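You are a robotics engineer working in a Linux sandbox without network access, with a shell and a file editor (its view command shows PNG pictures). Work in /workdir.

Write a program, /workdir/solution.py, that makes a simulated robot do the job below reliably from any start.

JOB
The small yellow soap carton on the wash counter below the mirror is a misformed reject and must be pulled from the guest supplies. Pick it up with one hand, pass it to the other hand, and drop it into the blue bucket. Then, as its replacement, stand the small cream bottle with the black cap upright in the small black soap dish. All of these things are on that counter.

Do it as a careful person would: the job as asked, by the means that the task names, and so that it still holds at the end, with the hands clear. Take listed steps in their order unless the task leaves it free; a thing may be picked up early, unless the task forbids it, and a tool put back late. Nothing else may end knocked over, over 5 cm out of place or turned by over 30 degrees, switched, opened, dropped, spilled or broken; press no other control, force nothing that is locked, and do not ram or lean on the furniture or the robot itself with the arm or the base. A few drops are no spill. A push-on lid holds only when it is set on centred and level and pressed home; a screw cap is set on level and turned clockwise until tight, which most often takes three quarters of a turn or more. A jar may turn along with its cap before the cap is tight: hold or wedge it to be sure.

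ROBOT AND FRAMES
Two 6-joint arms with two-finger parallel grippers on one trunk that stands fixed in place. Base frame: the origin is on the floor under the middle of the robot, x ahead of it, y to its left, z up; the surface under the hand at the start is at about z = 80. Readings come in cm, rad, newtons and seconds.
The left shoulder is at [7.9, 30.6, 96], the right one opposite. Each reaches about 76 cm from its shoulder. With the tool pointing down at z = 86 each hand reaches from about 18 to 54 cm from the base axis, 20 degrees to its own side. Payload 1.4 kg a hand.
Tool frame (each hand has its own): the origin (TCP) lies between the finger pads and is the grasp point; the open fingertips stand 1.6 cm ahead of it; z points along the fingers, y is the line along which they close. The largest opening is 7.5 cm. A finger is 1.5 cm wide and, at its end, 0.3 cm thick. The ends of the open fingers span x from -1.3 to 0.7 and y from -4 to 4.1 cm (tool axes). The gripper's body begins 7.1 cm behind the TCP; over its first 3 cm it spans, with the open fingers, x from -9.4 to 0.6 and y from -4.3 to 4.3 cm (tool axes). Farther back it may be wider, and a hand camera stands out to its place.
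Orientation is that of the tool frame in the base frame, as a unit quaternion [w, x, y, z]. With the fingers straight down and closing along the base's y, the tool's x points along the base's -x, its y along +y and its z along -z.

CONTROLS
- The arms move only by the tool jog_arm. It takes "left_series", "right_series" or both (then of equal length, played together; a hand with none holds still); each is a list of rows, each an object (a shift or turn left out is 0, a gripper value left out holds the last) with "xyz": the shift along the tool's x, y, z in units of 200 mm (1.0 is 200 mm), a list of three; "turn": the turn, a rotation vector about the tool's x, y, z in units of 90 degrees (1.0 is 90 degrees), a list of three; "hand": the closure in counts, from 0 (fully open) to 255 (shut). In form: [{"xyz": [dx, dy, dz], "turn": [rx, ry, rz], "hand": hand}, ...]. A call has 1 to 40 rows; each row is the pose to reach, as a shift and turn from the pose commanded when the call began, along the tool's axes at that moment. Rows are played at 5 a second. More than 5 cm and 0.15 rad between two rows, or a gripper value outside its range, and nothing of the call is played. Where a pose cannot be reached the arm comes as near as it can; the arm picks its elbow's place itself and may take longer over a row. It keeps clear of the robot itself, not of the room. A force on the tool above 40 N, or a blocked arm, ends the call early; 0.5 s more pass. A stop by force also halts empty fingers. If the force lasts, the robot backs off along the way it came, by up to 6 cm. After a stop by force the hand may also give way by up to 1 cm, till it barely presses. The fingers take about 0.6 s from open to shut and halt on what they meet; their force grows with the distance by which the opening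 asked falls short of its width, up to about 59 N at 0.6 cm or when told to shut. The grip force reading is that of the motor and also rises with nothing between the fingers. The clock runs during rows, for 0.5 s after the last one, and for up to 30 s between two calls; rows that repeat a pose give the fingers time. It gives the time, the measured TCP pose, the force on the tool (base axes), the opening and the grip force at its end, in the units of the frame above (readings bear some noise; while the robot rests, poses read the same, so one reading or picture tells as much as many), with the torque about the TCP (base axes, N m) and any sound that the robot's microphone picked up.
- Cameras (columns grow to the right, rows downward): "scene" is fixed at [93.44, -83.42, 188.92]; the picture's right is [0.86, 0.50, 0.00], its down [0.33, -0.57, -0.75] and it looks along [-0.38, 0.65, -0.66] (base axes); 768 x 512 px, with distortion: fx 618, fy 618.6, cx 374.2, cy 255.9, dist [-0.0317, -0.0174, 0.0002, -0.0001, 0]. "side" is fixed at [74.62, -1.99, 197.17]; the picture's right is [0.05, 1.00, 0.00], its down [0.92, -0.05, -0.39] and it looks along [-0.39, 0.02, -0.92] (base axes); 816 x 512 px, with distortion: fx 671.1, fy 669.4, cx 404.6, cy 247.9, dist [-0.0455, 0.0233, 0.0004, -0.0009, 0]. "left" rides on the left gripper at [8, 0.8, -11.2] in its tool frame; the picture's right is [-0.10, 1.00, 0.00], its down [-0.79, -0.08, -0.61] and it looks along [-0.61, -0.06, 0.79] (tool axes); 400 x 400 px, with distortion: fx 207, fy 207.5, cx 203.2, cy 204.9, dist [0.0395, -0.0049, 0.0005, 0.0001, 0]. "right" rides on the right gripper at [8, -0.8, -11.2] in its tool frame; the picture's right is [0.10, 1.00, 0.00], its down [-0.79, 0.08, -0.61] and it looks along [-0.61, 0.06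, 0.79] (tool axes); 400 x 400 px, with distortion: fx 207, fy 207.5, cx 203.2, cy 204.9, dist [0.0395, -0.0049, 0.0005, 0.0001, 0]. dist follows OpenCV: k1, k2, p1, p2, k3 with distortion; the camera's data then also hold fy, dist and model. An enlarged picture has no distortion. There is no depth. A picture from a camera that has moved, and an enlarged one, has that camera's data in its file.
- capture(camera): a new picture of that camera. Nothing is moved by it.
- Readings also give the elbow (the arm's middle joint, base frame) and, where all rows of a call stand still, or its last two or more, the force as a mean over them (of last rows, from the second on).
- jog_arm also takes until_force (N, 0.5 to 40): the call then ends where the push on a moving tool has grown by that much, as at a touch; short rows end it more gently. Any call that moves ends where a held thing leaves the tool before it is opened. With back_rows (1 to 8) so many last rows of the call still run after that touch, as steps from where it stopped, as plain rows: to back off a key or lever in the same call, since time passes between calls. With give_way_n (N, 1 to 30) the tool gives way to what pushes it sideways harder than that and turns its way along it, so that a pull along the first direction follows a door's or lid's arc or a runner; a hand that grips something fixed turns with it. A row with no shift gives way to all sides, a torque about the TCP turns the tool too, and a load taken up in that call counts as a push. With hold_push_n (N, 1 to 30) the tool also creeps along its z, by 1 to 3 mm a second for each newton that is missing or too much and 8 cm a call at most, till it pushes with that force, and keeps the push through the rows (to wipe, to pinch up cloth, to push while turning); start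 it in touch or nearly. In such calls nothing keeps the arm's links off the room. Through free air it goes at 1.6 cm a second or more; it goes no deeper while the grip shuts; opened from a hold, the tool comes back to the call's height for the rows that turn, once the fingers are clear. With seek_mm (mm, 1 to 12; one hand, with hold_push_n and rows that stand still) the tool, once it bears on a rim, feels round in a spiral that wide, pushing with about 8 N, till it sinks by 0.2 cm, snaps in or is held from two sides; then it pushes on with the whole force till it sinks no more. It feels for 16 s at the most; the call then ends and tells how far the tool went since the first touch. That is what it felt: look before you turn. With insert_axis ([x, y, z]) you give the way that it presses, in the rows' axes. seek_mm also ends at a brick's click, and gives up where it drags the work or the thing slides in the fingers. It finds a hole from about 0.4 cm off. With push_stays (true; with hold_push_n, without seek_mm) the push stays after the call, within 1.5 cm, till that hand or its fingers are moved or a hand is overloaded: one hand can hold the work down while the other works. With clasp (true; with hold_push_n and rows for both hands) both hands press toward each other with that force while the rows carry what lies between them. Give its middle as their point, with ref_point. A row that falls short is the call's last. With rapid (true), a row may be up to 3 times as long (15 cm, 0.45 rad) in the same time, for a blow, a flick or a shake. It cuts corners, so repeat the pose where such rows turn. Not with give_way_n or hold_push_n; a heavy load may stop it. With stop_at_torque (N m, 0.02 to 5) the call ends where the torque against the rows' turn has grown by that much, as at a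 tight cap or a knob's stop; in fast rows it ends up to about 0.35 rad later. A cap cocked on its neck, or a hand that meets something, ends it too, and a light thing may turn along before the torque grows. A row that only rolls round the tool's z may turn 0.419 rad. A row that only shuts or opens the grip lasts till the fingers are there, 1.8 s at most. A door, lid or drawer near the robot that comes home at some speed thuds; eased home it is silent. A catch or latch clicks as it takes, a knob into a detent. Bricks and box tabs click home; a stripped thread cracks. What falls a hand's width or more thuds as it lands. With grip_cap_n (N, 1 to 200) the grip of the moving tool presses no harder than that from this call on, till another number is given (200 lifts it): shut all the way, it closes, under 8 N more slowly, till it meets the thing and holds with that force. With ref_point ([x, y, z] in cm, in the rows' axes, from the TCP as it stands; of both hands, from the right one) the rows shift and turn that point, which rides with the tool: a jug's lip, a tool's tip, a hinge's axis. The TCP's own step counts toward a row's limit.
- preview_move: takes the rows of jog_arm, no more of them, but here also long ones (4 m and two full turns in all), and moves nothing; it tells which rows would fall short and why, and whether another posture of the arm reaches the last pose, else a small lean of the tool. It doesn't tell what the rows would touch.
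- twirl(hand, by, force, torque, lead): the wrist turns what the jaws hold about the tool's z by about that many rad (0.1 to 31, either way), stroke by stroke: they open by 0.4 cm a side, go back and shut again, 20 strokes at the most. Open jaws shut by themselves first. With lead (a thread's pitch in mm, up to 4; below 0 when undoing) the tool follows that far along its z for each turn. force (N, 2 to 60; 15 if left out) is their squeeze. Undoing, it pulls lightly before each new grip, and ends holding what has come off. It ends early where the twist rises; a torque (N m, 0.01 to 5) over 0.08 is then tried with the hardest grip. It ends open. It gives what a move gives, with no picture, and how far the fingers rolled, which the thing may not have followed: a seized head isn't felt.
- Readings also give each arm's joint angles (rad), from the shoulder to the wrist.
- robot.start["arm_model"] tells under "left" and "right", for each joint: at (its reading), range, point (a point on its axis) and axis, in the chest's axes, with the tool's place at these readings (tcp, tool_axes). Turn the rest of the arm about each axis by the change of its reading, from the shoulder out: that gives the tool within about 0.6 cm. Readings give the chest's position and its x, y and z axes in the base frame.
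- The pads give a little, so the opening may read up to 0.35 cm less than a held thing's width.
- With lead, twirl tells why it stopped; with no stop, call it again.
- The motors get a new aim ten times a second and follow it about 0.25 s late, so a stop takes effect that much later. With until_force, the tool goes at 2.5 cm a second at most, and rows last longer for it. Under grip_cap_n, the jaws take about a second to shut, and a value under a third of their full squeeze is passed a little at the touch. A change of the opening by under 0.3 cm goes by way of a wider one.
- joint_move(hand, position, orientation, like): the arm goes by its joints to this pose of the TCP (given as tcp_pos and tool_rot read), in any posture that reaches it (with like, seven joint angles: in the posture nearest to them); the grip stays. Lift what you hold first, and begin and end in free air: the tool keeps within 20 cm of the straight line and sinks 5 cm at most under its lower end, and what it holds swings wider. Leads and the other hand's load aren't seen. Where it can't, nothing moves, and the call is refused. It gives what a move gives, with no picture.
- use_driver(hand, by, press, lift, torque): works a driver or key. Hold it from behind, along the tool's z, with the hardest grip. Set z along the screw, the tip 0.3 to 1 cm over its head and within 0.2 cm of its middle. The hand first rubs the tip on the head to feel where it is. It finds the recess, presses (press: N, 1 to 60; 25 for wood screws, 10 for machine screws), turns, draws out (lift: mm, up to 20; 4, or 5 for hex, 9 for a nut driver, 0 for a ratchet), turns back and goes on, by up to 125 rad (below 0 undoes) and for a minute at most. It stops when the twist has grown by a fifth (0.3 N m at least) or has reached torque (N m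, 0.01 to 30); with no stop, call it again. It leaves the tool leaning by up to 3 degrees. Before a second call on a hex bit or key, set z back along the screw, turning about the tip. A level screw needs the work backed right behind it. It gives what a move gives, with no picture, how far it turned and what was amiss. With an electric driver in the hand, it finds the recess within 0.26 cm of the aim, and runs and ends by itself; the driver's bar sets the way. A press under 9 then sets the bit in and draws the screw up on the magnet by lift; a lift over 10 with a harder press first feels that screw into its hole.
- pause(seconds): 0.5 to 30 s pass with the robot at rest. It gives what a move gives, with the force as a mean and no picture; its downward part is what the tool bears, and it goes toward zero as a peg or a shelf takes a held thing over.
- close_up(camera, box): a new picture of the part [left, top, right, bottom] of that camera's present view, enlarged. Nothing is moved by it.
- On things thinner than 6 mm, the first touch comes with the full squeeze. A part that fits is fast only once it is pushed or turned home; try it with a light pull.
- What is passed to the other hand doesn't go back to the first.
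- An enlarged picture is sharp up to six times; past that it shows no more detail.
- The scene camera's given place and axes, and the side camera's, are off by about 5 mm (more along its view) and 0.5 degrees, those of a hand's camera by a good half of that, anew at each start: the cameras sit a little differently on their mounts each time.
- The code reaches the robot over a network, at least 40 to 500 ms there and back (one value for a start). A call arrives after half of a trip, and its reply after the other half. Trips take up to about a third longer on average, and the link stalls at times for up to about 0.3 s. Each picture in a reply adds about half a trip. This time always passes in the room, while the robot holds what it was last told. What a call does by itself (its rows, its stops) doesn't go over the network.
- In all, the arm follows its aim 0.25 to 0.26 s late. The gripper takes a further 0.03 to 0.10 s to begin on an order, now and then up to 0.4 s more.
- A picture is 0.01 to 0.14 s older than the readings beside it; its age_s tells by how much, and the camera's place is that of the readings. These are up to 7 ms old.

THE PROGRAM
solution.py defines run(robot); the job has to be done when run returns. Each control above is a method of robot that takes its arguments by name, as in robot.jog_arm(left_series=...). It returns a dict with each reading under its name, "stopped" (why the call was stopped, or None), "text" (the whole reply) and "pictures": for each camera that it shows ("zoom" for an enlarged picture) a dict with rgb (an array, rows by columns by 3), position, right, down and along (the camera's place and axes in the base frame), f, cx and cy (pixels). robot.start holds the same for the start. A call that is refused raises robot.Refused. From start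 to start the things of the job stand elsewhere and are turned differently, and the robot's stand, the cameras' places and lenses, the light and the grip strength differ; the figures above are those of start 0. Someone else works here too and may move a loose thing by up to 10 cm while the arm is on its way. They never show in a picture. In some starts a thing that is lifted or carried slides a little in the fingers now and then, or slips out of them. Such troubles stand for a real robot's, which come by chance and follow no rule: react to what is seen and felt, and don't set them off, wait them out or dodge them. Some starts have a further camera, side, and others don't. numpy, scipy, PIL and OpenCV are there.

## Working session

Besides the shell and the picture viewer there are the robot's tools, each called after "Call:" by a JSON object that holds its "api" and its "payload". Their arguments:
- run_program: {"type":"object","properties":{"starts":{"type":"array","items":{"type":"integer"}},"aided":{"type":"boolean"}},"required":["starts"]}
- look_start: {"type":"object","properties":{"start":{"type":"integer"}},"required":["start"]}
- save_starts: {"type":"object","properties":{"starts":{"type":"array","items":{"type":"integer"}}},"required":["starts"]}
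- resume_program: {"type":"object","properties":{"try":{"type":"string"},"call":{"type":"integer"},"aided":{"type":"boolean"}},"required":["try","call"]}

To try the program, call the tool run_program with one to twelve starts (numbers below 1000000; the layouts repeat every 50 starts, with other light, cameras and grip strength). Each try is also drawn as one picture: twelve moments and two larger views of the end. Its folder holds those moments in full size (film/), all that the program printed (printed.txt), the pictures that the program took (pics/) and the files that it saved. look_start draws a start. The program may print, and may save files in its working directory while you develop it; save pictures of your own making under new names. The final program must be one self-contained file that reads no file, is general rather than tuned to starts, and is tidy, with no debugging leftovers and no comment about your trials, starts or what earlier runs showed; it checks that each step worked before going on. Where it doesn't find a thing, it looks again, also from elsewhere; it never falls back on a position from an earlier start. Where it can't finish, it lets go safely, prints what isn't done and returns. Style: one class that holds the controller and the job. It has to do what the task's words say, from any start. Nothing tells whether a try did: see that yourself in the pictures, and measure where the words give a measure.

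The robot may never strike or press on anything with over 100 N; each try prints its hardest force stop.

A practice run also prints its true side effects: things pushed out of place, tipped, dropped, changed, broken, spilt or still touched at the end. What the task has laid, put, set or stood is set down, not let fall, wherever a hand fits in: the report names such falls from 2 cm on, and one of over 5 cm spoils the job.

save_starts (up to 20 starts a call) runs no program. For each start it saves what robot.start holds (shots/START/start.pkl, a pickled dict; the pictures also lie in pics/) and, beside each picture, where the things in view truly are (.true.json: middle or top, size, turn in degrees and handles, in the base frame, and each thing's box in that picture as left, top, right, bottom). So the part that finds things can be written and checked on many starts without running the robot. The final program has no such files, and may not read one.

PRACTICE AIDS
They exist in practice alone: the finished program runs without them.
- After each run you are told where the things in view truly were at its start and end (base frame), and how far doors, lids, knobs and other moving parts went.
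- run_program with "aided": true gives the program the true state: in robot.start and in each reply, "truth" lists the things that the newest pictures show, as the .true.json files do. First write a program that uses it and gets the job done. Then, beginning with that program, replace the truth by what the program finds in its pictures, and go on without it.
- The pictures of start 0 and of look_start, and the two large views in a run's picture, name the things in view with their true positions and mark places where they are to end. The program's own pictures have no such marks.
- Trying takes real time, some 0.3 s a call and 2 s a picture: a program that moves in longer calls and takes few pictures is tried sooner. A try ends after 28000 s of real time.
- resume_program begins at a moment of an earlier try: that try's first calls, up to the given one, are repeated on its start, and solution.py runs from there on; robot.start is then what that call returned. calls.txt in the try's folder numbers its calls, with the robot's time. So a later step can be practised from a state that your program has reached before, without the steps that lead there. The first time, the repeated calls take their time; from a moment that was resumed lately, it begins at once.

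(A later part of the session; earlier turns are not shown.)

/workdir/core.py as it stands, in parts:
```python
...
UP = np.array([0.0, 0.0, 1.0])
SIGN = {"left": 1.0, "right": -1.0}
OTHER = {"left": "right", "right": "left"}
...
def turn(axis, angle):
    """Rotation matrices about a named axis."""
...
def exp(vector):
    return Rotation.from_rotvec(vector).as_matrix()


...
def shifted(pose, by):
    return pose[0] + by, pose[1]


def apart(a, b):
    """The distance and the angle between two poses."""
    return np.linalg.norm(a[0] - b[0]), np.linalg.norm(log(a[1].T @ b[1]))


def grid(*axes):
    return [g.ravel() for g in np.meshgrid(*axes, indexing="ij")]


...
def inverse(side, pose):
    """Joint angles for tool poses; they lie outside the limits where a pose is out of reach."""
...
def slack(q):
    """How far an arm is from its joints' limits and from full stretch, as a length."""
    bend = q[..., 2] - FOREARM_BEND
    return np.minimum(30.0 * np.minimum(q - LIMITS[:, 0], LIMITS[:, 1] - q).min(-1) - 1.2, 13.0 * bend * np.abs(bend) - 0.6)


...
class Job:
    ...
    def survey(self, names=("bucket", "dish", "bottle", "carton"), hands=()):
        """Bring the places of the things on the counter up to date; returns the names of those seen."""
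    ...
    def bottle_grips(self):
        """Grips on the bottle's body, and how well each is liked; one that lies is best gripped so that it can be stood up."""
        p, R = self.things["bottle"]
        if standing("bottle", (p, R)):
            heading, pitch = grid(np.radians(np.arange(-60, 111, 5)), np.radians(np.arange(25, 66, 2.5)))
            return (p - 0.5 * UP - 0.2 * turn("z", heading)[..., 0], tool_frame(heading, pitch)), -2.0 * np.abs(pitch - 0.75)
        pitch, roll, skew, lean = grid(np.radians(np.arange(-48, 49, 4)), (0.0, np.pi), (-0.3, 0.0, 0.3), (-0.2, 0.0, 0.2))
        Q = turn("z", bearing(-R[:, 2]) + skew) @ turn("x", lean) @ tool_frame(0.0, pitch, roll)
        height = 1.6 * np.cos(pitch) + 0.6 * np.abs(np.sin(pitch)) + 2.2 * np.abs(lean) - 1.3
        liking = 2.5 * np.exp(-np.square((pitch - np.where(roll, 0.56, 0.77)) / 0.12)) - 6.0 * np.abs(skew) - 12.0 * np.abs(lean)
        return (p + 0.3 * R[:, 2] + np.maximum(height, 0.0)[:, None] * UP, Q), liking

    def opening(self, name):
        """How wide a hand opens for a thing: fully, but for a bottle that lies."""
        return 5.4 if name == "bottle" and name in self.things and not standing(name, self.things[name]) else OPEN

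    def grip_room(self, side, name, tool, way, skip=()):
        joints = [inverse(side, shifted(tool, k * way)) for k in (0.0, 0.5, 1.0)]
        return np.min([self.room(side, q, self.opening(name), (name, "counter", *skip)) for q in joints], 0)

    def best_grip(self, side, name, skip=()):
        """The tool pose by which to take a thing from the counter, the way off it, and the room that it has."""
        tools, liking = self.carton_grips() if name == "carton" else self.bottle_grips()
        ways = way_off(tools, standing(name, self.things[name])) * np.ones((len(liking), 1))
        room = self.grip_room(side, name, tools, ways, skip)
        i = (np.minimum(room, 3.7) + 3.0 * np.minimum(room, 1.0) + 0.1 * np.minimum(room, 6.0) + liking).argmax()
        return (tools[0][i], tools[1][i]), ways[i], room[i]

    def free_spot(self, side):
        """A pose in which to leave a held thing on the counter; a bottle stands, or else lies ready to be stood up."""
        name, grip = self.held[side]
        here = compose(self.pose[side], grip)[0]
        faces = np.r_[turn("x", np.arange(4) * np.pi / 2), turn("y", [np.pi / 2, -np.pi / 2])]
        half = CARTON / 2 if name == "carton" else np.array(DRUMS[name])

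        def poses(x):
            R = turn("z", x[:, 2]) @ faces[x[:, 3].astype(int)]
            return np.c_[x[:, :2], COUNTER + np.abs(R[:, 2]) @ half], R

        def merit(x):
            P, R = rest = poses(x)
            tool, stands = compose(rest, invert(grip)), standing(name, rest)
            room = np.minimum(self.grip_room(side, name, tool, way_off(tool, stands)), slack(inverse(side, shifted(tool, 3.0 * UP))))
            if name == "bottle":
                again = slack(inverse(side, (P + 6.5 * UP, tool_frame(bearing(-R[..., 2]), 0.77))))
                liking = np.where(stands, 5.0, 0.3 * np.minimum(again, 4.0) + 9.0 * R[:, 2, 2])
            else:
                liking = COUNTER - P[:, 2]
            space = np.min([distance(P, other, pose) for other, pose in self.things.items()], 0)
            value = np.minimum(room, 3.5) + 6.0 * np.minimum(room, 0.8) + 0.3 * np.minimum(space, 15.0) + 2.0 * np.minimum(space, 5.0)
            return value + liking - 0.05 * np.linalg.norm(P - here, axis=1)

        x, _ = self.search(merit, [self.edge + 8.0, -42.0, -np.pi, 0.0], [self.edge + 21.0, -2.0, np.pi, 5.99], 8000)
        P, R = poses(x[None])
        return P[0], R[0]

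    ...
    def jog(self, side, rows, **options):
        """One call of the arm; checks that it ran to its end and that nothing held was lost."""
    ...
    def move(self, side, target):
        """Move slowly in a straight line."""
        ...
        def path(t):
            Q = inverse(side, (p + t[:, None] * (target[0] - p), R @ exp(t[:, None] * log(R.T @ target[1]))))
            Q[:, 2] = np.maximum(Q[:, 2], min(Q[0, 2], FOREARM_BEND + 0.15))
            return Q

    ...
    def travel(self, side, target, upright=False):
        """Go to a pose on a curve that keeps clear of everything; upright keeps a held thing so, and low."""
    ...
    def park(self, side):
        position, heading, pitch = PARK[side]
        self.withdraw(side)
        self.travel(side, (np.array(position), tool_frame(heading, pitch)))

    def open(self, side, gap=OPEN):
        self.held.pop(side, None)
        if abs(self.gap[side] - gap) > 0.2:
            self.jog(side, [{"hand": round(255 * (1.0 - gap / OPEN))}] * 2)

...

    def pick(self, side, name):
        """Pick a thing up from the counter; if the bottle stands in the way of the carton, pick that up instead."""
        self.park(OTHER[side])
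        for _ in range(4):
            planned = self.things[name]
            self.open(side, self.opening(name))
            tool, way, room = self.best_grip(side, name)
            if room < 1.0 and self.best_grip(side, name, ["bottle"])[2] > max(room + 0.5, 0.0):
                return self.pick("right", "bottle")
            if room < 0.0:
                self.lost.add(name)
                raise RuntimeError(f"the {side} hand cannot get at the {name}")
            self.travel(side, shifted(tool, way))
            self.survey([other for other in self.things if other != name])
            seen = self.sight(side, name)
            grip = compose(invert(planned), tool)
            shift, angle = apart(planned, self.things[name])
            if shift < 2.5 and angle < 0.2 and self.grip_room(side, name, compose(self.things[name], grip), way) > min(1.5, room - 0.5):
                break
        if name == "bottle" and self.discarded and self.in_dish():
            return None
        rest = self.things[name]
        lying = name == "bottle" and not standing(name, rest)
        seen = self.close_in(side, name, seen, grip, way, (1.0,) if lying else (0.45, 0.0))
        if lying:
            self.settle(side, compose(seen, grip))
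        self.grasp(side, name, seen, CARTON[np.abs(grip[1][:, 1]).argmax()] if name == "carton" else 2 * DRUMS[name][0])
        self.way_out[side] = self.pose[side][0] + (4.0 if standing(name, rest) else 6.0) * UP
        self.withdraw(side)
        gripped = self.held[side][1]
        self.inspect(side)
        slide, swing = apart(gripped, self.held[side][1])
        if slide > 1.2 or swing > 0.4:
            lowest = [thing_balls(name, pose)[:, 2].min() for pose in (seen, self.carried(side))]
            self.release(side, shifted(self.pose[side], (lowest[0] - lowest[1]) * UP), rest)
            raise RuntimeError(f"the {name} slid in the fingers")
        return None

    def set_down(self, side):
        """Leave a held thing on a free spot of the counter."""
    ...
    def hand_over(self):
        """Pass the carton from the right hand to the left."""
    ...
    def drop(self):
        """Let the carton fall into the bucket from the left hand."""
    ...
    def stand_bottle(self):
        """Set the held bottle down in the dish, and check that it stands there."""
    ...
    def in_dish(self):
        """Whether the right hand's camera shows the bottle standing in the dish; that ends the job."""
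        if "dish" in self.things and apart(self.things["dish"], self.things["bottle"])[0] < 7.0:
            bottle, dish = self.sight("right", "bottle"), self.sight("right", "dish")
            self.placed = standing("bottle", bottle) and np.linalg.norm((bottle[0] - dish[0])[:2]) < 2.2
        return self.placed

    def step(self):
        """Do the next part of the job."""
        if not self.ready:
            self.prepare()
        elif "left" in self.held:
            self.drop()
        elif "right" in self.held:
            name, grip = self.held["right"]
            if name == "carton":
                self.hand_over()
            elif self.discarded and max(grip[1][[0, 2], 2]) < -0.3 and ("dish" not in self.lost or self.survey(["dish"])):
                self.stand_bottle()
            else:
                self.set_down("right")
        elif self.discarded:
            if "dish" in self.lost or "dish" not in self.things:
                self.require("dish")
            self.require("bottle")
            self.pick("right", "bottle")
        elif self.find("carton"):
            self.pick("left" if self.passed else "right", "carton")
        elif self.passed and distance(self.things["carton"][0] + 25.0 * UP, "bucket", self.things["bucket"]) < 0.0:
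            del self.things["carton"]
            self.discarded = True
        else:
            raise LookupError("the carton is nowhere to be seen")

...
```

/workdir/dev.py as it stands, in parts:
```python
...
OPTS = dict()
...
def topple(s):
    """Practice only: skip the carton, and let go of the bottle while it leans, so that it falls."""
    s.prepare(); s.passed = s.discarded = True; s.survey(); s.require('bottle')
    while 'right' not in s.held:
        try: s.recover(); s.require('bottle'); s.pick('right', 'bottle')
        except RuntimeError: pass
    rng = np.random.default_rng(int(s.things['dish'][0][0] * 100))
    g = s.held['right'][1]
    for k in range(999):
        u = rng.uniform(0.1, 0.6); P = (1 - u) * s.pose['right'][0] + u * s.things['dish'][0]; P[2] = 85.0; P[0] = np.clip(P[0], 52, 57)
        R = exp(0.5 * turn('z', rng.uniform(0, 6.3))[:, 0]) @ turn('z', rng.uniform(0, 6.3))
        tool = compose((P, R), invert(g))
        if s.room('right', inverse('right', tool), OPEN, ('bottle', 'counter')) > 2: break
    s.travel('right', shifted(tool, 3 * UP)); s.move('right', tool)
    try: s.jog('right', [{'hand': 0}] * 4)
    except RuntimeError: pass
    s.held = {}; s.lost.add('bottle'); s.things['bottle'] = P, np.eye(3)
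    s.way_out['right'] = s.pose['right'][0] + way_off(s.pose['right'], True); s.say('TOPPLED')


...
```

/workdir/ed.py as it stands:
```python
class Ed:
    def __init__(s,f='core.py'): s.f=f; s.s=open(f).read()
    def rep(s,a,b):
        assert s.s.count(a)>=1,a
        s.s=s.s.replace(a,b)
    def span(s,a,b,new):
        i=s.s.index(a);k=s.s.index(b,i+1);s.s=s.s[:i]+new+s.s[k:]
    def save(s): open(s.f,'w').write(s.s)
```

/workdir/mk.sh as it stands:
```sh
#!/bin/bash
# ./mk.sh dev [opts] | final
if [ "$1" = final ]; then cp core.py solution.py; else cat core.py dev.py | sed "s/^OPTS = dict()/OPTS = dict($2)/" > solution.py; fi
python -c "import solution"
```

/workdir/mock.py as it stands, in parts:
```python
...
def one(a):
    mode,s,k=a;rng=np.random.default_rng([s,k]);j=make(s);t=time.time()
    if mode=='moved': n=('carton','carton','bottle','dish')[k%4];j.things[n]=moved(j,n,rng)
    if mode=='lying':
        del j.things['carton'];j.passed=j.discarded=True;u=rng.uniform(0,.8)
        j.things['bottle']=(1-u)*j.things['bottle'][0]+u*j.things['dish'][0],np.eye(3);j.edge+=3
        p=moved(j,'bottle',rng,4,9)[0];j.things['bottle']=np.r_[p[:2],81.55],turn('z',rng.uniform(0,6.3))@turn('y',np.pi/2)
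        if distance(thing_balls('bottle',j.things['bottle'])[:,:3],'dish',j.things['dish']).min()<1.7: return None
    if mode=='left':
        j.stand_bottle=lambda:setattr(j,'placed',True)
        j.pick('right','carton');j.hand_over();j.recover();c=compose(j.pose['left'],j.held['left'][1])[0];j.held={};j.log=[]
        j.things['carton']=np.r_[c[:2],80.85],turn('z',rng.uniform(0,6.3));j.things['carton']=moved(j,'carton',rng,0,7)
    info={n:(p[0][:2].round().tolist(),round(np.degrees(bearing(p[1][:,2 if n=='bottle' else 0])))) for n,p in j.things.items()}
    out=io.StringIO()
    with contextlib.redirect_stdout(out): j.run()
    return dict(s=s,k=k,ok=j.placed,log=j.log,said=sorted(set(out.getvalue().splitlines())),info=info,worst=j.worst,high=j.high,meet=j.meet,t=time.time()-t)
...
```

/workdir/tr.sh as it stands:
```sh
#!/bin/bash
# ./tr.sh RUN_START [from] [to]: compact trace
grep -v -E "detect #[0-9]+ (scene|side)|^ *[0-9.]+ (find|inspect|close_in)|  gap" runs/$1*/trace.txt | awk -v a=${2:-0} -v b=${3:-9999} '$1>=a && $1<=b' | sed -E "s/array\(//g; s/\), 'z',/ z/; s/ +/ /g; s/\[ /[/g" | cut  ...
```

```bash
cd /workdir; cat > /tmp/e.py <<'EOF'
import sys; sys.path.insert(0,'/workdir')
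from ed import Ed
e=Ed()
e.rep("heading, pitch = grid(np.radians(np.arange(-60, 111, 5)), np.radians(np.arange(25, 66, 2.5)))",
      "heading, pitch = grid(np.radians(np.arange(-110, 111, 5)), np.radians(np.arange(25, 66, 2.5)))")
e.span("    def grip_room(self", "    def best_grip(", '''    def grip_room(self, side, name, tool, way, skip=()):
        """The least room that a hand has on its way to a grip; its fingers may touch what the thing rests on."""
        if name in self.things and self.over_dish(name):
            skip = (*skip, "dish")
        joints = [inverse(side, shifted(tool, k * way)) for k in (0.0, 0.5, 1.0)]
        return np.min([self.room(side, q, self.opening(name), (name, "counter", *skip)) for q in joints], 0)

    def over_dish(self, name):
        return "dish" in self.things and np.linalg.norm((self.things[name][0] - self.things["dish"][0])[:2]) < 6.0

''')
e.rep("    def free_spot(self, side):", '''    def choose(self, name):
        """Which hand is to pick up which thing, so as to get at the one named.

        A bottle that stands in the way is moved first, and the left hand fetches what the right cannot get at.
        """
        side = "left" if name == "carton" and self.passed else "right"
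        room = self.best_grip(side, name, SIGN)[2]
        if room < 1.0:
            better = max(room + 0.5, 0.0)
            if self.best_grip(side, name, (*SIGN, "bottle"))[2] > better:
                return self.choose("bottle")
            if room < 0.0 < self.best_grip("left", name, SIGN)[2]:
                return "left", name
        return side, name

    def free_spot(self, side):''')
e.rep("again = slack(inverse(side, (P + 6.5","again = slack(inverse(\"right\", (P + 6.5")
e.span("    def pick(self, side, name):", "            if room < 0.0:\n                self.lost.add(name)", '''    def pick(self, wanted):
        """Pick a thing up from the counter, or first what is in its way."""
        for _ in range(4):
            side, name = self.choose(wanted)
            planned = self.things[name]
            self.park(OTHER[side])
            self.open(side, self.opening(name))
            tool, way, room = self.best_grip(side, name)
''')
e.rep('''        if name == "bottle" and self.discarded and self.in_dish():
            return None
''','''        if self.discarded and side == "right" and self.in_dish():
            return
''')
e.rep('''            raise RuntimeError(f"the {name} slid in the fingers")
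        return None
''','''            raise RuntimeError(f"the {name} slid in the fingers")
''')
e.rep('''if "dish" in self.things and apart(self.things["dish"], self.things["bottle"])[0] < 7.0:''','''if self.over_dish("bottle"):''')
e.span('''        elif "left" in self.held:
            self.drop()''', '''        elif self.discarded:
''', '''        elif self.held:
            side, (name, grip) = next(iter(self.held.items()))
            capped = max(grip[1][[0, 2], 2]) < -0.3   # the bottle's cap is up when the hand leans as it should
            if name == "carton" and side == "right":
                self.hand_over()
            elif name == "carton" and self.passed:
                self.drop()
            elif side == "right" and self.discarded and capped and ("dish" not in self.lost or self.survey(["dish"])):
                self.stand_bottle()
            else:
                self.set_down(side)
''')
e.rep('''            self.pick("right", "bottle")
''','''            self.pick("bottle")
''')
e.rep('''self.pick("left" if self.passed else "right", "carton")''','''self.pick("carton")''')
e.save()
e=Ed('mock.py'); e.rep("j.pick('right','carton')","j.pick('carton')"); e.save()
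e=Ed('dev.py')
e.rep("s.pick('right', 'bottle')","s.pick('bottle')")
e.rep("        R = exp(0.5 * turn(","        if OPTS['topple'] == 2: P = s.things['dish'][0] + np.r_[rng.uniform(-3, 3, 2), 5.2]\n        elif np.linalg.norm((P - s.things['carton'][0])[:2]) < 12 and k < 500: continue\n        R = exp(0.5 * turn(")
e.rep("    s.travel('right', shifted(tool, 3 * UP)); s.move('right', tool)\n    try: s.jog(","    try:\n        s.travel('right', shifted(tool, 2.5 * UP), True); s.move('right', tool)\n        s.jog(")
e.save()
EOF
python /tmp/e.py; sed -n '/def step/,/def recover/p' core.py; sed -n '/def topple/,/TOPPLED/p' dev.py
```

```text
    def step(self):
        """Do the next part of the job."""
        if not self.ready:
            self.prepare()
        elif self.held:
            side, (name, grip) = next(iter(self.held.items()))
            capped = max(grip[1][[0, 2], 2]) < -0.3   # the bottle's cap is up when the hand leans as it should
            if name == "carton" and side == "right":
                self.hand_over()
            elif name == "carton" and self.passed:
                self.drop()
            elif side == "right" and self.discarded and capped and ("dish" not in self.lost or self.survey(["dish"])):
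                self.stand_bottle()
            else:
                self.set_down(side)
        elif self.discarded:
            if "dish" in self.lost or "dish" not in self.things:
                self.require("dish")
            self.require("bottle")
            self.pick("bottle")
        elif self.find("carton"):
            self.pick("carton")
        elif self.passed and distance(self.things["carton"][0] + 25.0 * UP, "bucket", self.things["bucket"]) < 0.0:
            del self.things["carton"]
            self.discarded = True
        else:
            raise LookupError("the carton is nowhere to be seen")

    def recover(self):
def topple(s):
    """Practice only: skip the carton, and let go of the bottle while it leans, so that it falls."""
    s.prepare(); s.passed = s.discarded = True; s.survey(); s.require('bottle')
    while 'right' not in s.held:
        try: s.recover(); s.require('bottle'); s.pick('bottle')
        except RuntimeError: pass
    rng = np.random.default_rng(int(s.things['dish'][0][0] * 100))
    g = s.held['right'][1]
    for k in range(999):
        u = rng.uniform(0.1, 0.6); P = (1 - u) * s.pose['right'][0] + u * s.things['dish'][0]; P[2] = 85.0; P[0] = np.clip(P[0], 52, 57)
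        if OPTS['topple'] == 2: P = s.things['dish'][0] + np.r_[rng.uniform(-3, 3, 2), 5.2]
        elif np.linalg.norm((P - s.things['carton'][0])[:2]) < 12 and k < 500: continue
        R = exp(0.5 * turn('z', rng.uniform(0, 6.3))[:, 0]) @ turn('z', rng.uniform(0, 6.3))
        tool = compose((P, R), invert(g))
        if s.room('right', inverse('right', tool), OPEN, ('bottle', 'counter')) > 2: break
    try:
        s.travel('right', shifted(tool, 2.5 * UP), True); s.move('right', tool)
        s.jog('right', [{'hand': 0}] * 4)
    except RuntimeError: pass
    s.held = {}; s.lost.add('bottle'); s.things['bottle'] = P, np.eye(3)
    s.way_out['right'] = s.pose['right'][0] + way_off(s.pose['right'], True); s.say('TOPPLED')
```

```bash
cd /workdir; export OMP_NUM_THREADS=1 OPENBLAS_NUM_THREADS=1 MALLOC_TRIM_THRESHOLD_=1000000000 MALLOC_MMAP_THRESHOLD_=1000000000; ./mk.sh dev topple=2; timeout 560 python mock.py lying 3 2>&1 | cut -c1-330
```

```text
lying ok 55 of 60 time 9.6 worst slack 0.7 high [ 94.73  98.47 100.63]
[('Rb up Rb', 31), ('Rb lay Rb up Rb', 12), ('Rb lay Rb', 6), ('Rb lay Rb lay Rb up Rb', 3), ('Rb lay Rb lay Rb lay Rb lay Rb lay Rb lay Rb lay Rb lay Rb lay Rb lay Rb up Rb', 1), ('Rb lay Rb lay Rb lay Rb lay Rb up Rb', 1), ('Lb up Rb', 1)]
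Counter({'Setback: the right hand cannot get at the bottle': 3})
3 0 {'bottle': ([64.0, 5.0], 34), 'dish': ([57.0, -34.0], 0), 'bucket': ([61.0, 20.0], 0)}  ['the right hand cannot get at the bottle']
13 1 {'bottle': ([44.0, -15.0], -42), 'dish': ([45.0, -29.0], 0), 'bucket': ([51.0, 17.0], 0)} Rb lay Rb lay Rb lay Rb lay []
15 0 {'bottle': ([70.0, -8.0], 165), 'dish': ([64.0, -20.0], 0), 'bucket': ([58.0, 13.0], 0)}  ['the right hand cannot get at the bottle']
15 1 {'bottle': ([69.0, -4.0], -29), 'dish': ([64.0, -20.0], 0), 'bucket': ([58.0, 13.0], 0)}  ['the right hand cannot get at the bottle']
18 1 {'bottle': ([55.0, -4.0], -3), 'dish': ([59.0, -22.0], 0), 'bucket': ([58.0, 19.0], 0)} Rb lay Rb lay Rb lay Rb lay []
```

Call:
{"api": "run_program", "payload": {"starts": [6,14,17], "aided": true}}

```text
start 6: the program ran to its end; ended at 675 s after 268 calls; force stops 0; side effects: none; picture: runs/017_start6/film.png
truly, at the start (base frame, cm): soap box middle [50.9, -1.5, 80.8], turned 40.0 degrees; bucket middle [51.1, 22.1, 93.2], turned 90.0 degrees; shower gel bottle middle [61.1, 2.5, 84.5], turned 17.0 degrees; soap dish top [56.9, -35.0, 80.5], turned -123.0 degrees; soap dish middle [56.9, -35.0, 80.8], turned -123.0 degrees; towel ring middle [36.0, -45.0, 67.0], turned to 0.0 degrees (shut 0.0, open 100.0); bucket handle middle [64.4, 22.1, 103.8], turned to 93.0 degrees (shut 93.0, open -93.0); squeegee middle [75.3, 51.8, 81.2], turned 90.0 degrees; bottle cap middle [61.1, 2.5, 88.6], turned 17.0 degrees; top drawer middle [63.2, 45.2, 58.0], slid to 0.0 (shut 0.0, open 38.0)
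truly, at the end (base frame, cm): soap box middle [50.9, -1.5, 80.8], turned 40.0 degrees; bucket middle [51.1, 22.1, 93.2], turned 90.0 degrees; shower gel bottle middle [56.8, -34.2, 85.0], turned -39.0 degrees; soap dish top [56.9, -35.0, 80.5], turned -123.0 degrees; bottle cap middle [56.8, -34.2, 89.1], turned -39.0 degrees; soap dish middle [56.9, -35.0, 80.8], turned -123.0 degrees; towel ring middle [36.0, -45.0, 67.0], turned to 0.0 degrees (shut 0.0, open 100.0); bucket handle middle [64.4, 22.1, 103.8], turned to 93.0 degrees (shut 93.0, open -93.0)
truly, parts that move: towel ring turns from 0 (shut) to 100 (open) degrees: 0 at the start, 0 to 0 on the way, 0 at the end; bucket handle turns from 93 (shut) to -93 (open) degrees: 93 at the start, 93 to 93 on the way, 93 at the end; top drawer slides from 0 (shut) to 380 (open) mm: 0 at the start, 0 to 0 on the way, 0 at the end; basin stopper slides from 0 (shut) to 13 (open) mm: 13 at the start, 13 to 13 on the way, 13 at the end; right cupboard door turns from 0 (shut) to 100 (open) degrees: 0 at the start, 0 to 0 on the way, 0 at the end
Setback: the right hand does not see the bottle where it was
Setback: the right hand does not see the bottle where it was
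Setback: the right hand does not see the bottle where it was
Setback: the right hand does not see the bottle where it was
Setback: the right hand does not see the bottle where it was
Setback: the right hand does not see the bottle where it was
Setback: the right hand does not see the bottle where it was
END 674.5 passed True discarded True placed True pics 161

start 14: the program ran to its end; ended at 376 s after 159 calls; force stops 0; side effects: none; picture: runs/017_start14/film.png
truly, at the start (base frame, cm): soap box middle [44.9, -14.8, 80.8], turned -96.0 degrees; bucket middle [55.6, 16.5, 93.2], turned 86.0 degrees; shower gel bottle middle [58.8, -13.2, 84.5], turned -15.0 degrees; soap dish top [54.2, -29.1, 80.5], turned 87.0 degrees; soap dish middle [54.2, -29.1, 80.8], turned 87.0 degrees; bottle cap middle [58.8, -13.2, 88.6], turned -15.0 degrees; towel ring middle [36.0, -45.0, 67.0], turned to 0.0 degrees (shut 0.0, open 100.0); bucket handle middle [68.8, 15.6, 103.8], turned to 93.0 degrees (shut 93.0, open -93.0)
truly, at the end (base frame, cm): soap box middle [44.9, -14.8, 80.8], turned -96.0 degrees; bucket middle [55.6, 16.5, 93.2], turned 86.0 degrees; shower gel bottle middle [53.2, -26.6, 85.0], turned 65.0 degrees; soap dish top [53.1, -27.0, 80.5], turned 61.0 degrees; bottle cap middle [53.2, -26.6, 89.1], turned 65.0 degrees; soap dish middle [53.1, -27.0, 80.8], turned 61.0 degrees; towel ring middle [36.0, -45.0, 67.0], turned to 0.0 degrees (shut 0.0, open 100.0)
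truly, parts that move: towel ring turns from 0 (shut) to 100 (open) degrees: 0 at the start, 0 to 0 on the way, 0 at the end; bucket handle turns from 93 (shut) to -93 (open) degrees: 93 at the start, 93 to 93 on the way, 93 at the end; amenity box lid turns from 0 (shut) to 100 (open) degrees: -0 at the start, -0 to -0 on the way, -0 at the end
Setback: the right arm has no smooth way
Setback: the right hand shut to 3.8 cm on the bottle
END 375.9 passed True discarded True placed True pics 85

start 17: the program ran to its end; ended at 641 s after 244 calls; force stops 0; side effects: none; picture: runs/017_start17/film.png
truly, at the start (base frame, cm): soap box middle [58.3, 3.5, 80.8], turned 60.0 degrees; bucket middle [57.3, 24.5, 93.2], turned 170.0 degrees; shower gel bottle middle [62.6, -10.0, 84.5], turned 52.0 degrees; soap dish top [50.9, -21.4, 80.5], turned -84.0 degrees; soap dish middle [50.9, -21.4, 80.8], turned -84.0 degrees; towel ring middle [36.0, -40.0, 67.0], turned to 0.0 degrees (shut 0.0, open 100.0); bucket handle middle [59.6, 37.6, 103.8], turned to 93.0 degrees (shut 93.0, open -93.0); bottle cap middle [62.6, -10.0, 88.6], turned 52.0 degrees; squeegee middle [75.3, 56.8, 81.2], turned 90.0 degrees; top drawer middle [63.2, 50.2, 58.0], slid to 0.0 (shut 0.0, open 38.0); cleaning cloth middle [83.6, -34.5, 81.8], its own corners [[82.1, -26.4, 80.7], [83.5, -38.7, 81.4], [83.6, -33.8, 83.1], [83.0, -29.6, 80.9]], 35% lying open
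truly, at the end (base frame, cm): soap box middle [58.3, 3.5, 80.8], turned 60.0 degrees; bucket middle [57.3, 24.5, 93.2], turned 170.0 degrees; shower gel bottle middle [50.9, -20.5, 85.0], turned -155.0 degrees; soap dish top [50.9, -21.4, 80.5], turned -84.0 degrees; bottle cap middle [50.9, -20.5, 89.1], turned -155.0 degrees; soap dish middle [50.9, -21.4, 80.8], turned -84.0 degrees; bucket handle middle [59.6, 37.6, 103.8], turned to 93.0 degrees (shut 93.0, open -93.0); towel ring middle [36.0, -40.0, 67.0], turned to 0.0 degrees (shut 0.0, open 100.0)
truly, parts that move: towel ring turns from 0 (shut) to 100 (open) degrees: 0 at the start, 0 to 0 on the way, 0 at the end; bucket handle turns from 93 (shut) to -93 (open) degrees: 93 at the start, 93 to 93 on the way, 93 at the end; top drawer slides from 0 (shut) to 380 (open) mm: 0 at the start, 0 to 0 on the way, 0 at the end; basin stopper slides from 0 (shut) to 13 (open) mm: 13 at the start, 13 to 13 on the way, 13 at the end; amenity box lid turns from 0 (shut) to 100 (open) degrees: -0 at the start, -0 to -0 on the way, -0 at the end
Setback: the bottle does not stand in the dish
Setback: the right hand does not see the bottle where it was
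Setback: the right hand does not see the bottle where it was
Setback: the right hand does not see the bottle where it was
Setback: the right hand does not see the bottle where it was
Setback: the right hand does not see the bottle where it was
Setback: the right hand does not see the bottle where it was
Setback: the right hand does not see the bottle where it was
Setback: the right hand does not see the bottle where it was
Setback: the right hand does not see the bottle where it was
Setback: the right hand does not see the bottle where it was
Setback: the right hand does not see the bottle where it was
Not done: stand the bottle in the soap dish
END 641.2 passed True discarded True placed False pics 149
```

```bash
cd /workdir; T=$(grep TOPPLED runs/017_start17/trace.txt | awk '{print $1}'); ./tr.sh 017_start17 $T 290 | grep -v "travel left\|move right\|open right" | cut -c1-120
```

```text
 54.3 TOPPLED
 57.9 travel right ([32., -32., 106.] z [0.41, 0.15, -0.9 ]))
 63.3 detect #23 right bottle 0.47 [67.15 -27.23 81.19] err [-0.15 -0.23 -0.41] swing [-3.2 1.4 -0. ]
 63.3 pick bottle
 76.2 travel right ([67.69, -26.73, 87.91] z [0.52, 0.53, -0.67]))
 83.8 detect #26 right bottle 0.42 [67.07 -25.63 81.22] err [-0.23 1.37 -0.38] swing [-3.1 -1.4 -0. ]
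 90.3 fit #27 right bottle 0.42 [67.22 -26.1 81.25] err [-0.08 0.9 -0.35] swing [-0.9 0.3 -0. ]
 95.5 grasp right bottle ([67.22, -26.1 , 81.25] z [0.45, 0.89, -0.05])) 3.1
 100.8 grip [0.38 -0. -0.11] [-0. -42. 0.] true [3.6 -0.76 2.82] tilt 90
 100.8 set_down right
 100.8 travel right ([48.22, -41.63, 84.76] z [0.21, 0.71, -0.67])) 
 107.9 grip [0.38 -0. -0.11] [-0. -42. 0.] true [-10.32 -14.12 16.81] tilt 90
 107.9 release right ([48.22, -41.63, 81.76] z [0.21, 0.71, -0.67])) ([48.13, -41.95, 81.55]), 'z', [0.27, 0.96, 0. ]))
 114.4 travel right ([32., -32., 106.] z [0.41, 0.15, -0.9 ]))
 122.8 detect #32 right bottle 0.52 [49.85 -45.1 81.11] err [0.15 -1.8 -0.49] swing [2.7 1.9 -0. ]
 122.8 pick bottle
 136.8 travel right ([49.93, -44.81, 87.92] z [-0.17, -0.62, -0.77]))
 145.3 detect #35 right bottle 0.51 [49.73 -43.49 81.88] err [0.03 -0.19 0.28] swing [1.5 1.3 -0. ]
 148.5 fit #36 right bottle 0.52 [49.57 -43.04 82.03] err [-0.13 0.26 0.43] swing [1. -0.3 -0. ]
 153.7 grasp right bottle ([49.57, -43.05, 82.03] z [0.31, 0.95, 0.04])) 3.1
 158.9 grip [-0.12 -0. 0.25] [163. 0. 76.] true [3.32 0.8 5. ] tilt 90
 158.9 set_down right
 158.9 travel right ([49.22, -42.08, 87.9 ] z [0.54, 0.54, -0.64])) 
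 171.6 grip [-0.12 -0. 0.25] [163. 0. 76.] true [-5.39 0.9 3.8 ] tilt 90
 171.6 release right ([49.22, -42.08, 84.9 ] z [0.54, 0.54, -0.64])) ([49.3 , -42. , 84.65]), 'z', [0., 0., 1.]))
 178.7 pick bottle
 178.7 travel right ([45.2 , -34.9 , 86.65] z [0.34, -0.59, -0.74]))
 188.4 detect #41 right bottle 0.41 [49.33 -43.3 84.76] err [0.23 -1.2 0.26] swing [0. 1.6 -0. ]
 193.2 fit #42 right bottle 0.64 [49.46 -43.08 84.61] err [0.36 -0.98 0.11] swing [-0.4 -0.3 0. ]
 199.3 fit #43 right bottle 0.60 [49.22 -42.47 84.64] err [0.12 -0.37 0.14] swing [0.8 -0.3 -0. ]
 201.6 fit #44 right bottle 0.57 [49.43 -42.46 84.67] err [0.33 -0.36 0.17] swing [-0.9 -0.3 0. ]
 201.6 grasp right bottle ([49.43, -42.46, 84.67] z [0.01, 0.01, 1. ])) 3.1
 207.4 fit #45 right bottle 0.37 [48.79 -42.61 88.21] err [0.39 -0.41 0.11] swing [-2.1 -0.8 0. ]
 207.4 fit #45 right bottle 0.38 [48.78 -42.59 88.21] err [0.38 -0.39 0.11] swing [-2.1 -0.7 0. ]
 207.4 grip [-0.47 -0.2 -0.09] [-119. -92. 42.] true [0.02 -0.33 -0.35] tilt 1
 207.4 stand_bottle
 207.4 travel right ([50.14, -30.06, 88.28] z [0.33, -0.54, -0.77]))
 213.5 fit #46 right bottle 0.34 [50.17 -30.47 88.93] err [0.37 -0.47 0.13] swing [-1.3 -1.1 -0. ]
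 213.5 fit #46 right bottle 0.34 [50.17 -30.46 88.94] err [0.37 -0.46 0.14] swing [-1.3 -1.1 -0. ]
 213.5 grip [-0.46 -0.25 -0.12] [-120. -93. 41.] true [0.08 -0.33 -0.38] tilt 3
 213.5 travel right ([49.1 , -17.66, 88.28] z [0.31, -0.52, -0.79]))
 220.7 fit #49 right bottle 0.29 [48.93 -18.09 88.66] err [0.23 -0.39 0.36] swing [-0.8 -1. -0. ]
 220.7 fit #49 right bottle 0.29 [48.93 -18.1 88.67] err [0.23 -0.4 0.37] swing [-1.2 -1.3 -0. ]
 220.7 fit #49 right bottle 0.28 [48.93 -18.1 88.68] err [0.23 -0.4 0.38] swing [-1.6 -1.6 -0. ]
 220.7 grip [-0.46 -0.25 -0.12] [-120. -93. 41.] true [0.19 -0.28 -0.17] tilt 5
 220.7 detect #50 right dish 0.63 [50.81 -20.94 80.98] err [-0.09 0.46 0.18] swing [-1.8 0.3 0. ]
 224.4 fit #51 right dish 0.66 [51.04 -21.52 80.86] err [0.14 -0.12 0.06] swing [-1. -0.6 -0. ]
 224.4 fit #52 right bottle 0.32 [50.78 -20.86 86.67] err [0.28 -0.56 0.37] swing [-0. -0.4 0. ]
 224.4 fit #52 right bottle 0.32 [50.76 -20.84 86.67] err [0.26 -0.54 0.37] swing [-0.3 -0.7 0. ]
 224.4 grip [-0.39 -0.23 -0.19] [-120. -93. 41.] true [0.33 -0.17 -0.3 ] tilt 4
 224.4 release right ([51.11, -21.05, 84.81] z [0.32, -0.56, -0.77])) ([50.81, -20.94, 85.33]), 'z', [0., 0., 1.]))
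 232.5 detect #53 right bottle 0.64 [51.49 -21.7 85.63] err [0.59 -1.2 0.63] swing [0.9 0.9 0. ]
 232.5 detect #54 right dish 0.54 [50.52 -19.33 81.87] err [-0.38 2.07 1.07] swing [-1.2 2.9 0. ]
 232.5 !! the bottle does not stand in the dish
 232.5 travel right ([32., -32., 106.] z [0.41, 0.15, -0.9 ]))
 242.8 detect #59 right bottle 0.33 [59.06 -17.16 81.46] err [8.16 3.34 -3.54] swing [-0.6 0.5 0. ]
 242.8 pick bottle
 254.1 travel right ([59.33, -17.03, 88.36] z [0.36, 0.18, -0.91]))
 261.4 detect #62 right bottle 0.20 [54.44 -19.1 80.13] err [3.54 1.4 -4.87] swing [0.3 -0.1 -0. ]
 261.4 !! the right hand does not see the bottle where it was
 261.4 travel right ([32., -32., 106.] z [0.41, 0.15, -0.9 ]))
 271.5 detect #65 right bottle 0.39 [55.65 -18.53 81.55] err [4.75 1.97 -3.45] swing [-0.7 0.3 0. ]
 271.5 pick bottle
 271.5 travel right ([55.92, -18.41, 88.32] z [0.64, 0.28, -0.72]))
 283.4 detect #68 right bottle 0.37 [58.4 -25.11 84.95] err [7.5 -4.61 -0.05] swing [1.8 0.8 -0. ]
 283.4 travel right ([58.56, -25.37, 91.67] z [0.39, -0.63, -0.67]))
```

```bash
cd /workdir; T=$(grep TOPPLED runs/017_start6/trace.txt | awk '{print $1}'); ./tr.sh 017_start6 $T 220 | grep -v "travel left\|move right\|open right" | cut -c1-120; echo; grep -B6 '!!' runs/017_start14/trace.txt | cut -c1-150
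```

```text
 59.2 TOPPLED
 62.8 travel right ([32., -32., 106.] z [0.41, 0.15, -0.9 ]))
 68.8 detect #22 right bottle 0.28 [56.15 -37.49 81.55] err [-1.15 -1.39 -0.85] swing [0.3 0.3 -0. ]
 68.8 pick bottle
 68.8 travel right ([51.09, -24.79, 86.65] z [0.12, -0.67, -0.74]))
 85.6 detect #25 right bottle 0.46 [54.95 -28.83 89.07] err [-2.35 7.27 6.67] swing [0.6 -5.4 0. ]
 85.6 travel right ([51.48, -21.4 , 91.07] z [0.29, -0.61, -0.74]))
 96.3 detect #28 right bottle 0.37 [52.38 -28.6 86.41] err [-4.92 7.5 4.01] swing [-0.6 -1.9 0. ]
 96.3 travel right ([47.68, -21.89, 88.41] z [0.39, -0.55, -0.74]))
 104.0 detect #31 right bottle 0.21 [51.28 -21.48 83.81] err [-6.02 14.62 1.41] swing [-0.3 -1.4 0. ]
 104.0 !! the right hand does not see the bottle where it was
 104.0 travel right ([32., -32., 106.] z [0.41, 0.15, -0.9 ]))
 113.7 detect #34 right bottle 0.31 [56.99 -38.79 81.43] err [-0.31 -2.69 -0.97] swing [1.2 0.9 0. ]
 113.7 pick bottle
 113.7 travel right ([51.1 , -24.83, 86.65] z [0.12, -0.67, -0.74]))
 132.4 detect #37 right bottle 0.32 [54.74 -29.63 85.71] err [-2.56 6.47 3.31] swing [-0.3 0.9 0. ]
 132.4 travel right ([51.93, -21.93, 87.71] z [0.23, -0.63, -0.74]))
 141.7 detect #40 right bottle 0.40 [53.82 -28.8 86.23] err [-3.48 7.3 3.83] swing [-1.7 0.4 0. ]
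 149.3 fit #41 right bottle 0.32 [53.6 -29.98 86.24] err [-3.7 6.12 3.84] swing [-0. 0.4 0. ]
 153.9 fit #42 right bottle 0.32 [53.26 -31.01 86.2 ] err [-4.04 5.09 3.8 ] swing [0.4 0.5 -0. ]
 156.5 fit #43 right bottle 0.36 [53.2 -31.73 85.64] err [-4.1 4.37 3.24] swing [0.1 0.2 -0. ]
 159.7 fit #44 right bottle 0.21 [52.42 -32.28 86.15] err [-4.88 3.82 3.75] swing [-0.2 -0.1 0. ]
 159.7 !! the right hand does not see the bottle where it was
 165.1 travel right ([32., -32., 106.] z [0.41, 0.15, -0.9 ]))
 171.7 detect #47 right bottle 0.29 [47.68 -31.95 84.8 ] err [-9.62 4.15 2.4 ] swing [-2.8 -1.4 0. ]
 171.7 pick bottle
 171.7 travel right ([51.11, -24.82, 86.65] z [0.12, -0.67, -0.74]))
 188.8 detect #50 right bottle 0.49 [55.13 -29.09 88.96] err [-2.17 7.01 6.56] swing [0.3 -5.3 0. ]
 188.8 travel right ([51.66, -21.66, 90.96] z [0.29, -0.61, -0.74]))
 198.8 detect #53 right bottle 0.36 [52.6 -27.71 87.16] err [-4.7 8.39 4.76] swing [0.2 -1.6 0. ]
 198.8 travel right ([48.5 , -20.61, 89.16] z [0.34, -0.59, -0.74]))
 206.5 detect #56 right bottle 0.20 [53.61 -25.96 86.43] err [-3.69 10.14 4.03] swing [0.3 0.8 0. ]
 206.5 !! the right hand does not see the bottle where it was
 206.5 travel right ([32., -32., 106.] z [0.41, 0.15, -0.9 ]))
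 216.0 detect #59 right bottle 0.31 [56.07 -38.26 81.47] err [-1.23 -2.16 -0.93] swing [0.3 0.3 -0. ]
 216.0 pick bottle
 216.0 travel right ([51.11, -24.8 , 86.65] z [0.12, -0.67, -0.74]))

 109.7   detect #34 side bucket 0.80 [55.58 16.7  93.3 ] err [-0.02  0.2   0.1 ] swing [0. 0. 0.]
 109.7   detect #33 scene dish 0.72 [ 54.44 -28.25  80.8 ] err [0.24 0.85 0.  ] swing [0. 0. 0.]
 109.7   detect #34 side dish 0.56 [ 54.19 -28.63  80.8 ] err [-0.01  0.47  0.  ] swing [0. 0. 0.]
 109.7   detect #35 right bottle 0.36 [ 64.86 -37.24  85.38] err [ 9.46 -7.34  2.98] swing [-0.3 -0.1 -0. ]
 109.7 close_in right bottle (array([ 64.88, -37.27,  85.41]), 'z', array([-0.25,  0.97, -0.  ])) (array([-0.22,  0.  ,  0.3 ]), 'z', array([0.67, 0. 
 109.7   move right at [ 61.77 -31.67  91.24] off [-3.03  5.31 -0.89] 106.4 F [-0.2  0.3  1.9]
 109.7 !! the right arm has no smooth way
--
 161.1 close_in right bottle (array([ 58.1 , -30.31,  81.31]), 'z', array([ 0.42, -0.91, -0.01])) (array([-0.27,  0.  ,  0.3 ]), 'z', array([ 0.72, -0
 171.2   move right at [ 58.11 -30.62  87.87] off [-0.13 -0.04 -0.21] 0.7 F [-6.2 -0.8 -1. ]
 171.2   fit #49 right bottle 0.35 [ 58.04 -30.14  81.45] err [ 2.64 -0.24 -0.95] swing [0.1 0.1 0. ]
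 174.8   move right at [ 58.44 -30.5   82.4 ] off [ 0.27 -0.09  0.69] 0.8 F [-0.9 -0.3  2.5]
 176.6   move right at [ 58.25 -30.65  81.69] off [ 0.08 -0.24 -0.02] 0.8 F [-4.5  0.4  3.4]
 176.6 grasp right bottle (array([ 58.04, -30.14,  81.45]), 'z', array([ 0.43, -0.91, -0.01])) 3.1
 182.8 !! the right hand shut to 3.8 cm on the bottle
```

```bash
cd /workdir; grep -E "detect #(2[0-5]|5[3-9]) .*bottle" runs/017_start17/trace.txt | cut -c1-110 | tail -8;  grep -E "detect #(2[0-8]) .*bottle" runs/017_start6/trace.txt | cut -c1-110; cat show.py; python show.py 017_start6 20-25,28,31,34; cp v/m1.png v/m2.png; python show.py 017_start17 53-59,62,65
```

```text
  63.3   detect #22 side bottle 0.46 [ 68.01 -26.75  81.55] err [ 0.71  0.25 -0.05] swing [0. 0. 0.]
  63.3   detect #23 right bottle 0.47 [ 67.15 -27.23  81.19] err [-0.15 -0.23 -0.41] swing [-3.2  1.4 -0. ]
 232.5   detect #53 right bottle 0.64 [ 51.49 -21.7   85.63] err [ 0.59 -1.2   0.63] swing [0.9 0.9 0. ]
 232.5   detect #55 scene bottle 0.22 [ 50.81 -20.81  85.63] err [-0.09 -0.31  0.63] swing [0. 0. 0.]
 232.5   detect #56 side bottle 0.15 [ 49.41 -24.99  84.65] err [-1.49 -4.49 -0.35] swing [0. 0. 0.]
 242.8   detect #57 scene bottle 0.27 [ 45.52 -20.02  81.55] err [-5.38  0.48 -3.45] swing [0. 0. 0.]
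 242.8   detect #58 side bottle 0.30 [ 40.06 -25.87  81.55] err [-10.84  -5.37  -3.45] swing [0. 0. 0.]
 242.8   detect #59 right bottle 0.33 [ 59.06 -17.16  81.46] err [ 8.16  3.34 -3.54] swing [-0.6  0.5  0. ]
  68.8   detect #20 scene bottle 0.37 [ 52.49 -32.96  84.65] err [-4.81  3.14  2.25] swing [0. 0. 0.]
  68.8   detect #21 side bottle 0.31 [ 59.5  -35.3   81.55] err [ 2.2   0.8  -0.85] swing [0. 0. 0.]
  68.8   detect #22 right bottle 0.28 [ 56.15 -37.49  81.55] err [-1.15 -1.39 -0.85] swing [ 0.3  0.3 -0. ]
  85.6   detect #25 right bottle 0.46 [ 54.95 -28.83  89.07] err [-2.35  7.27  6.67] swing [ 0.6 -5.4  0. ]
  96.3   detect #28 right bottle 0.37 [ 52.38 -28.6   86.41] err [-4.92  7.5   4.01] swing [-0.6 -1.9  0. ]
from off import *
import glob
def load(run):
    f=glob.glob(f'runs/{run}*/log.pkl')[0] if not run.startswith('runs') else run+'/log.pkl'
    L=pickle.load(open(f,'rb'))
    for p in L['pics']: p['pic']['rgb']=cv2.imdecode(p['pic']['rgb'],1)
    return L
def show(L,idx,cols=4,size=380,out='v/m1.png',crop=None):
    ims=[];lab=[]
    for i in idx:
        p=L['pics'][i];rgb=p['pic']['rgb'];sc=size/rgb.shape[1]*(400/crop if crop else 1)
        im=cv2.resize(bright(rgb),None,fx=sc,fy=sc,interpolation=cv2.INTER_CUBIC);t=f'#{i} {p["cam"]} t{p["t"]:.0f}'
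        best={}
        for f in L['fits']:
            if f['index']==i and f['score']>best.get(f['name'],dict(score=-9))['score']: best[f['name']]=f
        for f in best.values(): draw(rgb,f['lens'],f['name'],f['pose'],None,sc,im);t+=f' {f["name"][:3]}{f["score"]:.2f}'
        if crop: x=int((200-crop/2)*sc);im=im[0:size,x:x+size]
        ims.append(im);lab.append(t)
    mont(ims,cols,out,1,lab)
def job_at(L,i,s=3):
    p=L['pics'][i];j=Job(Fake(start(s)))
    for k in ('pose','gap','held','things','mount','tone'): setattr(j,k,dict(p[k]))
    return j,p
def planes_im(v,k):
    P=v['planes'];return np.dstack([(P[...,DEPTH]<900)*140,P[...,k]*255,P[...,k]*255]).astype(np.uint8)
if __name__=='__main__':
    L=load(sys.argv[1]);idx=[]
    for a in sys.argv[2].split(','):
        idx+=list(range(int(a.split('-')[0]),int(a.split('-')[-1])+1))
    if 'hand' in sys.argv: idx=[i for i in idx if i<len(L['pics']) and L['pics'][i]['cam'] in SIGN]
    show(L,idx,5 if len(idx)>8 else min(4,len(idx)),300 if len(idx)>8 else 380,crop=280 if 'crop' in sys.argv else None)
```

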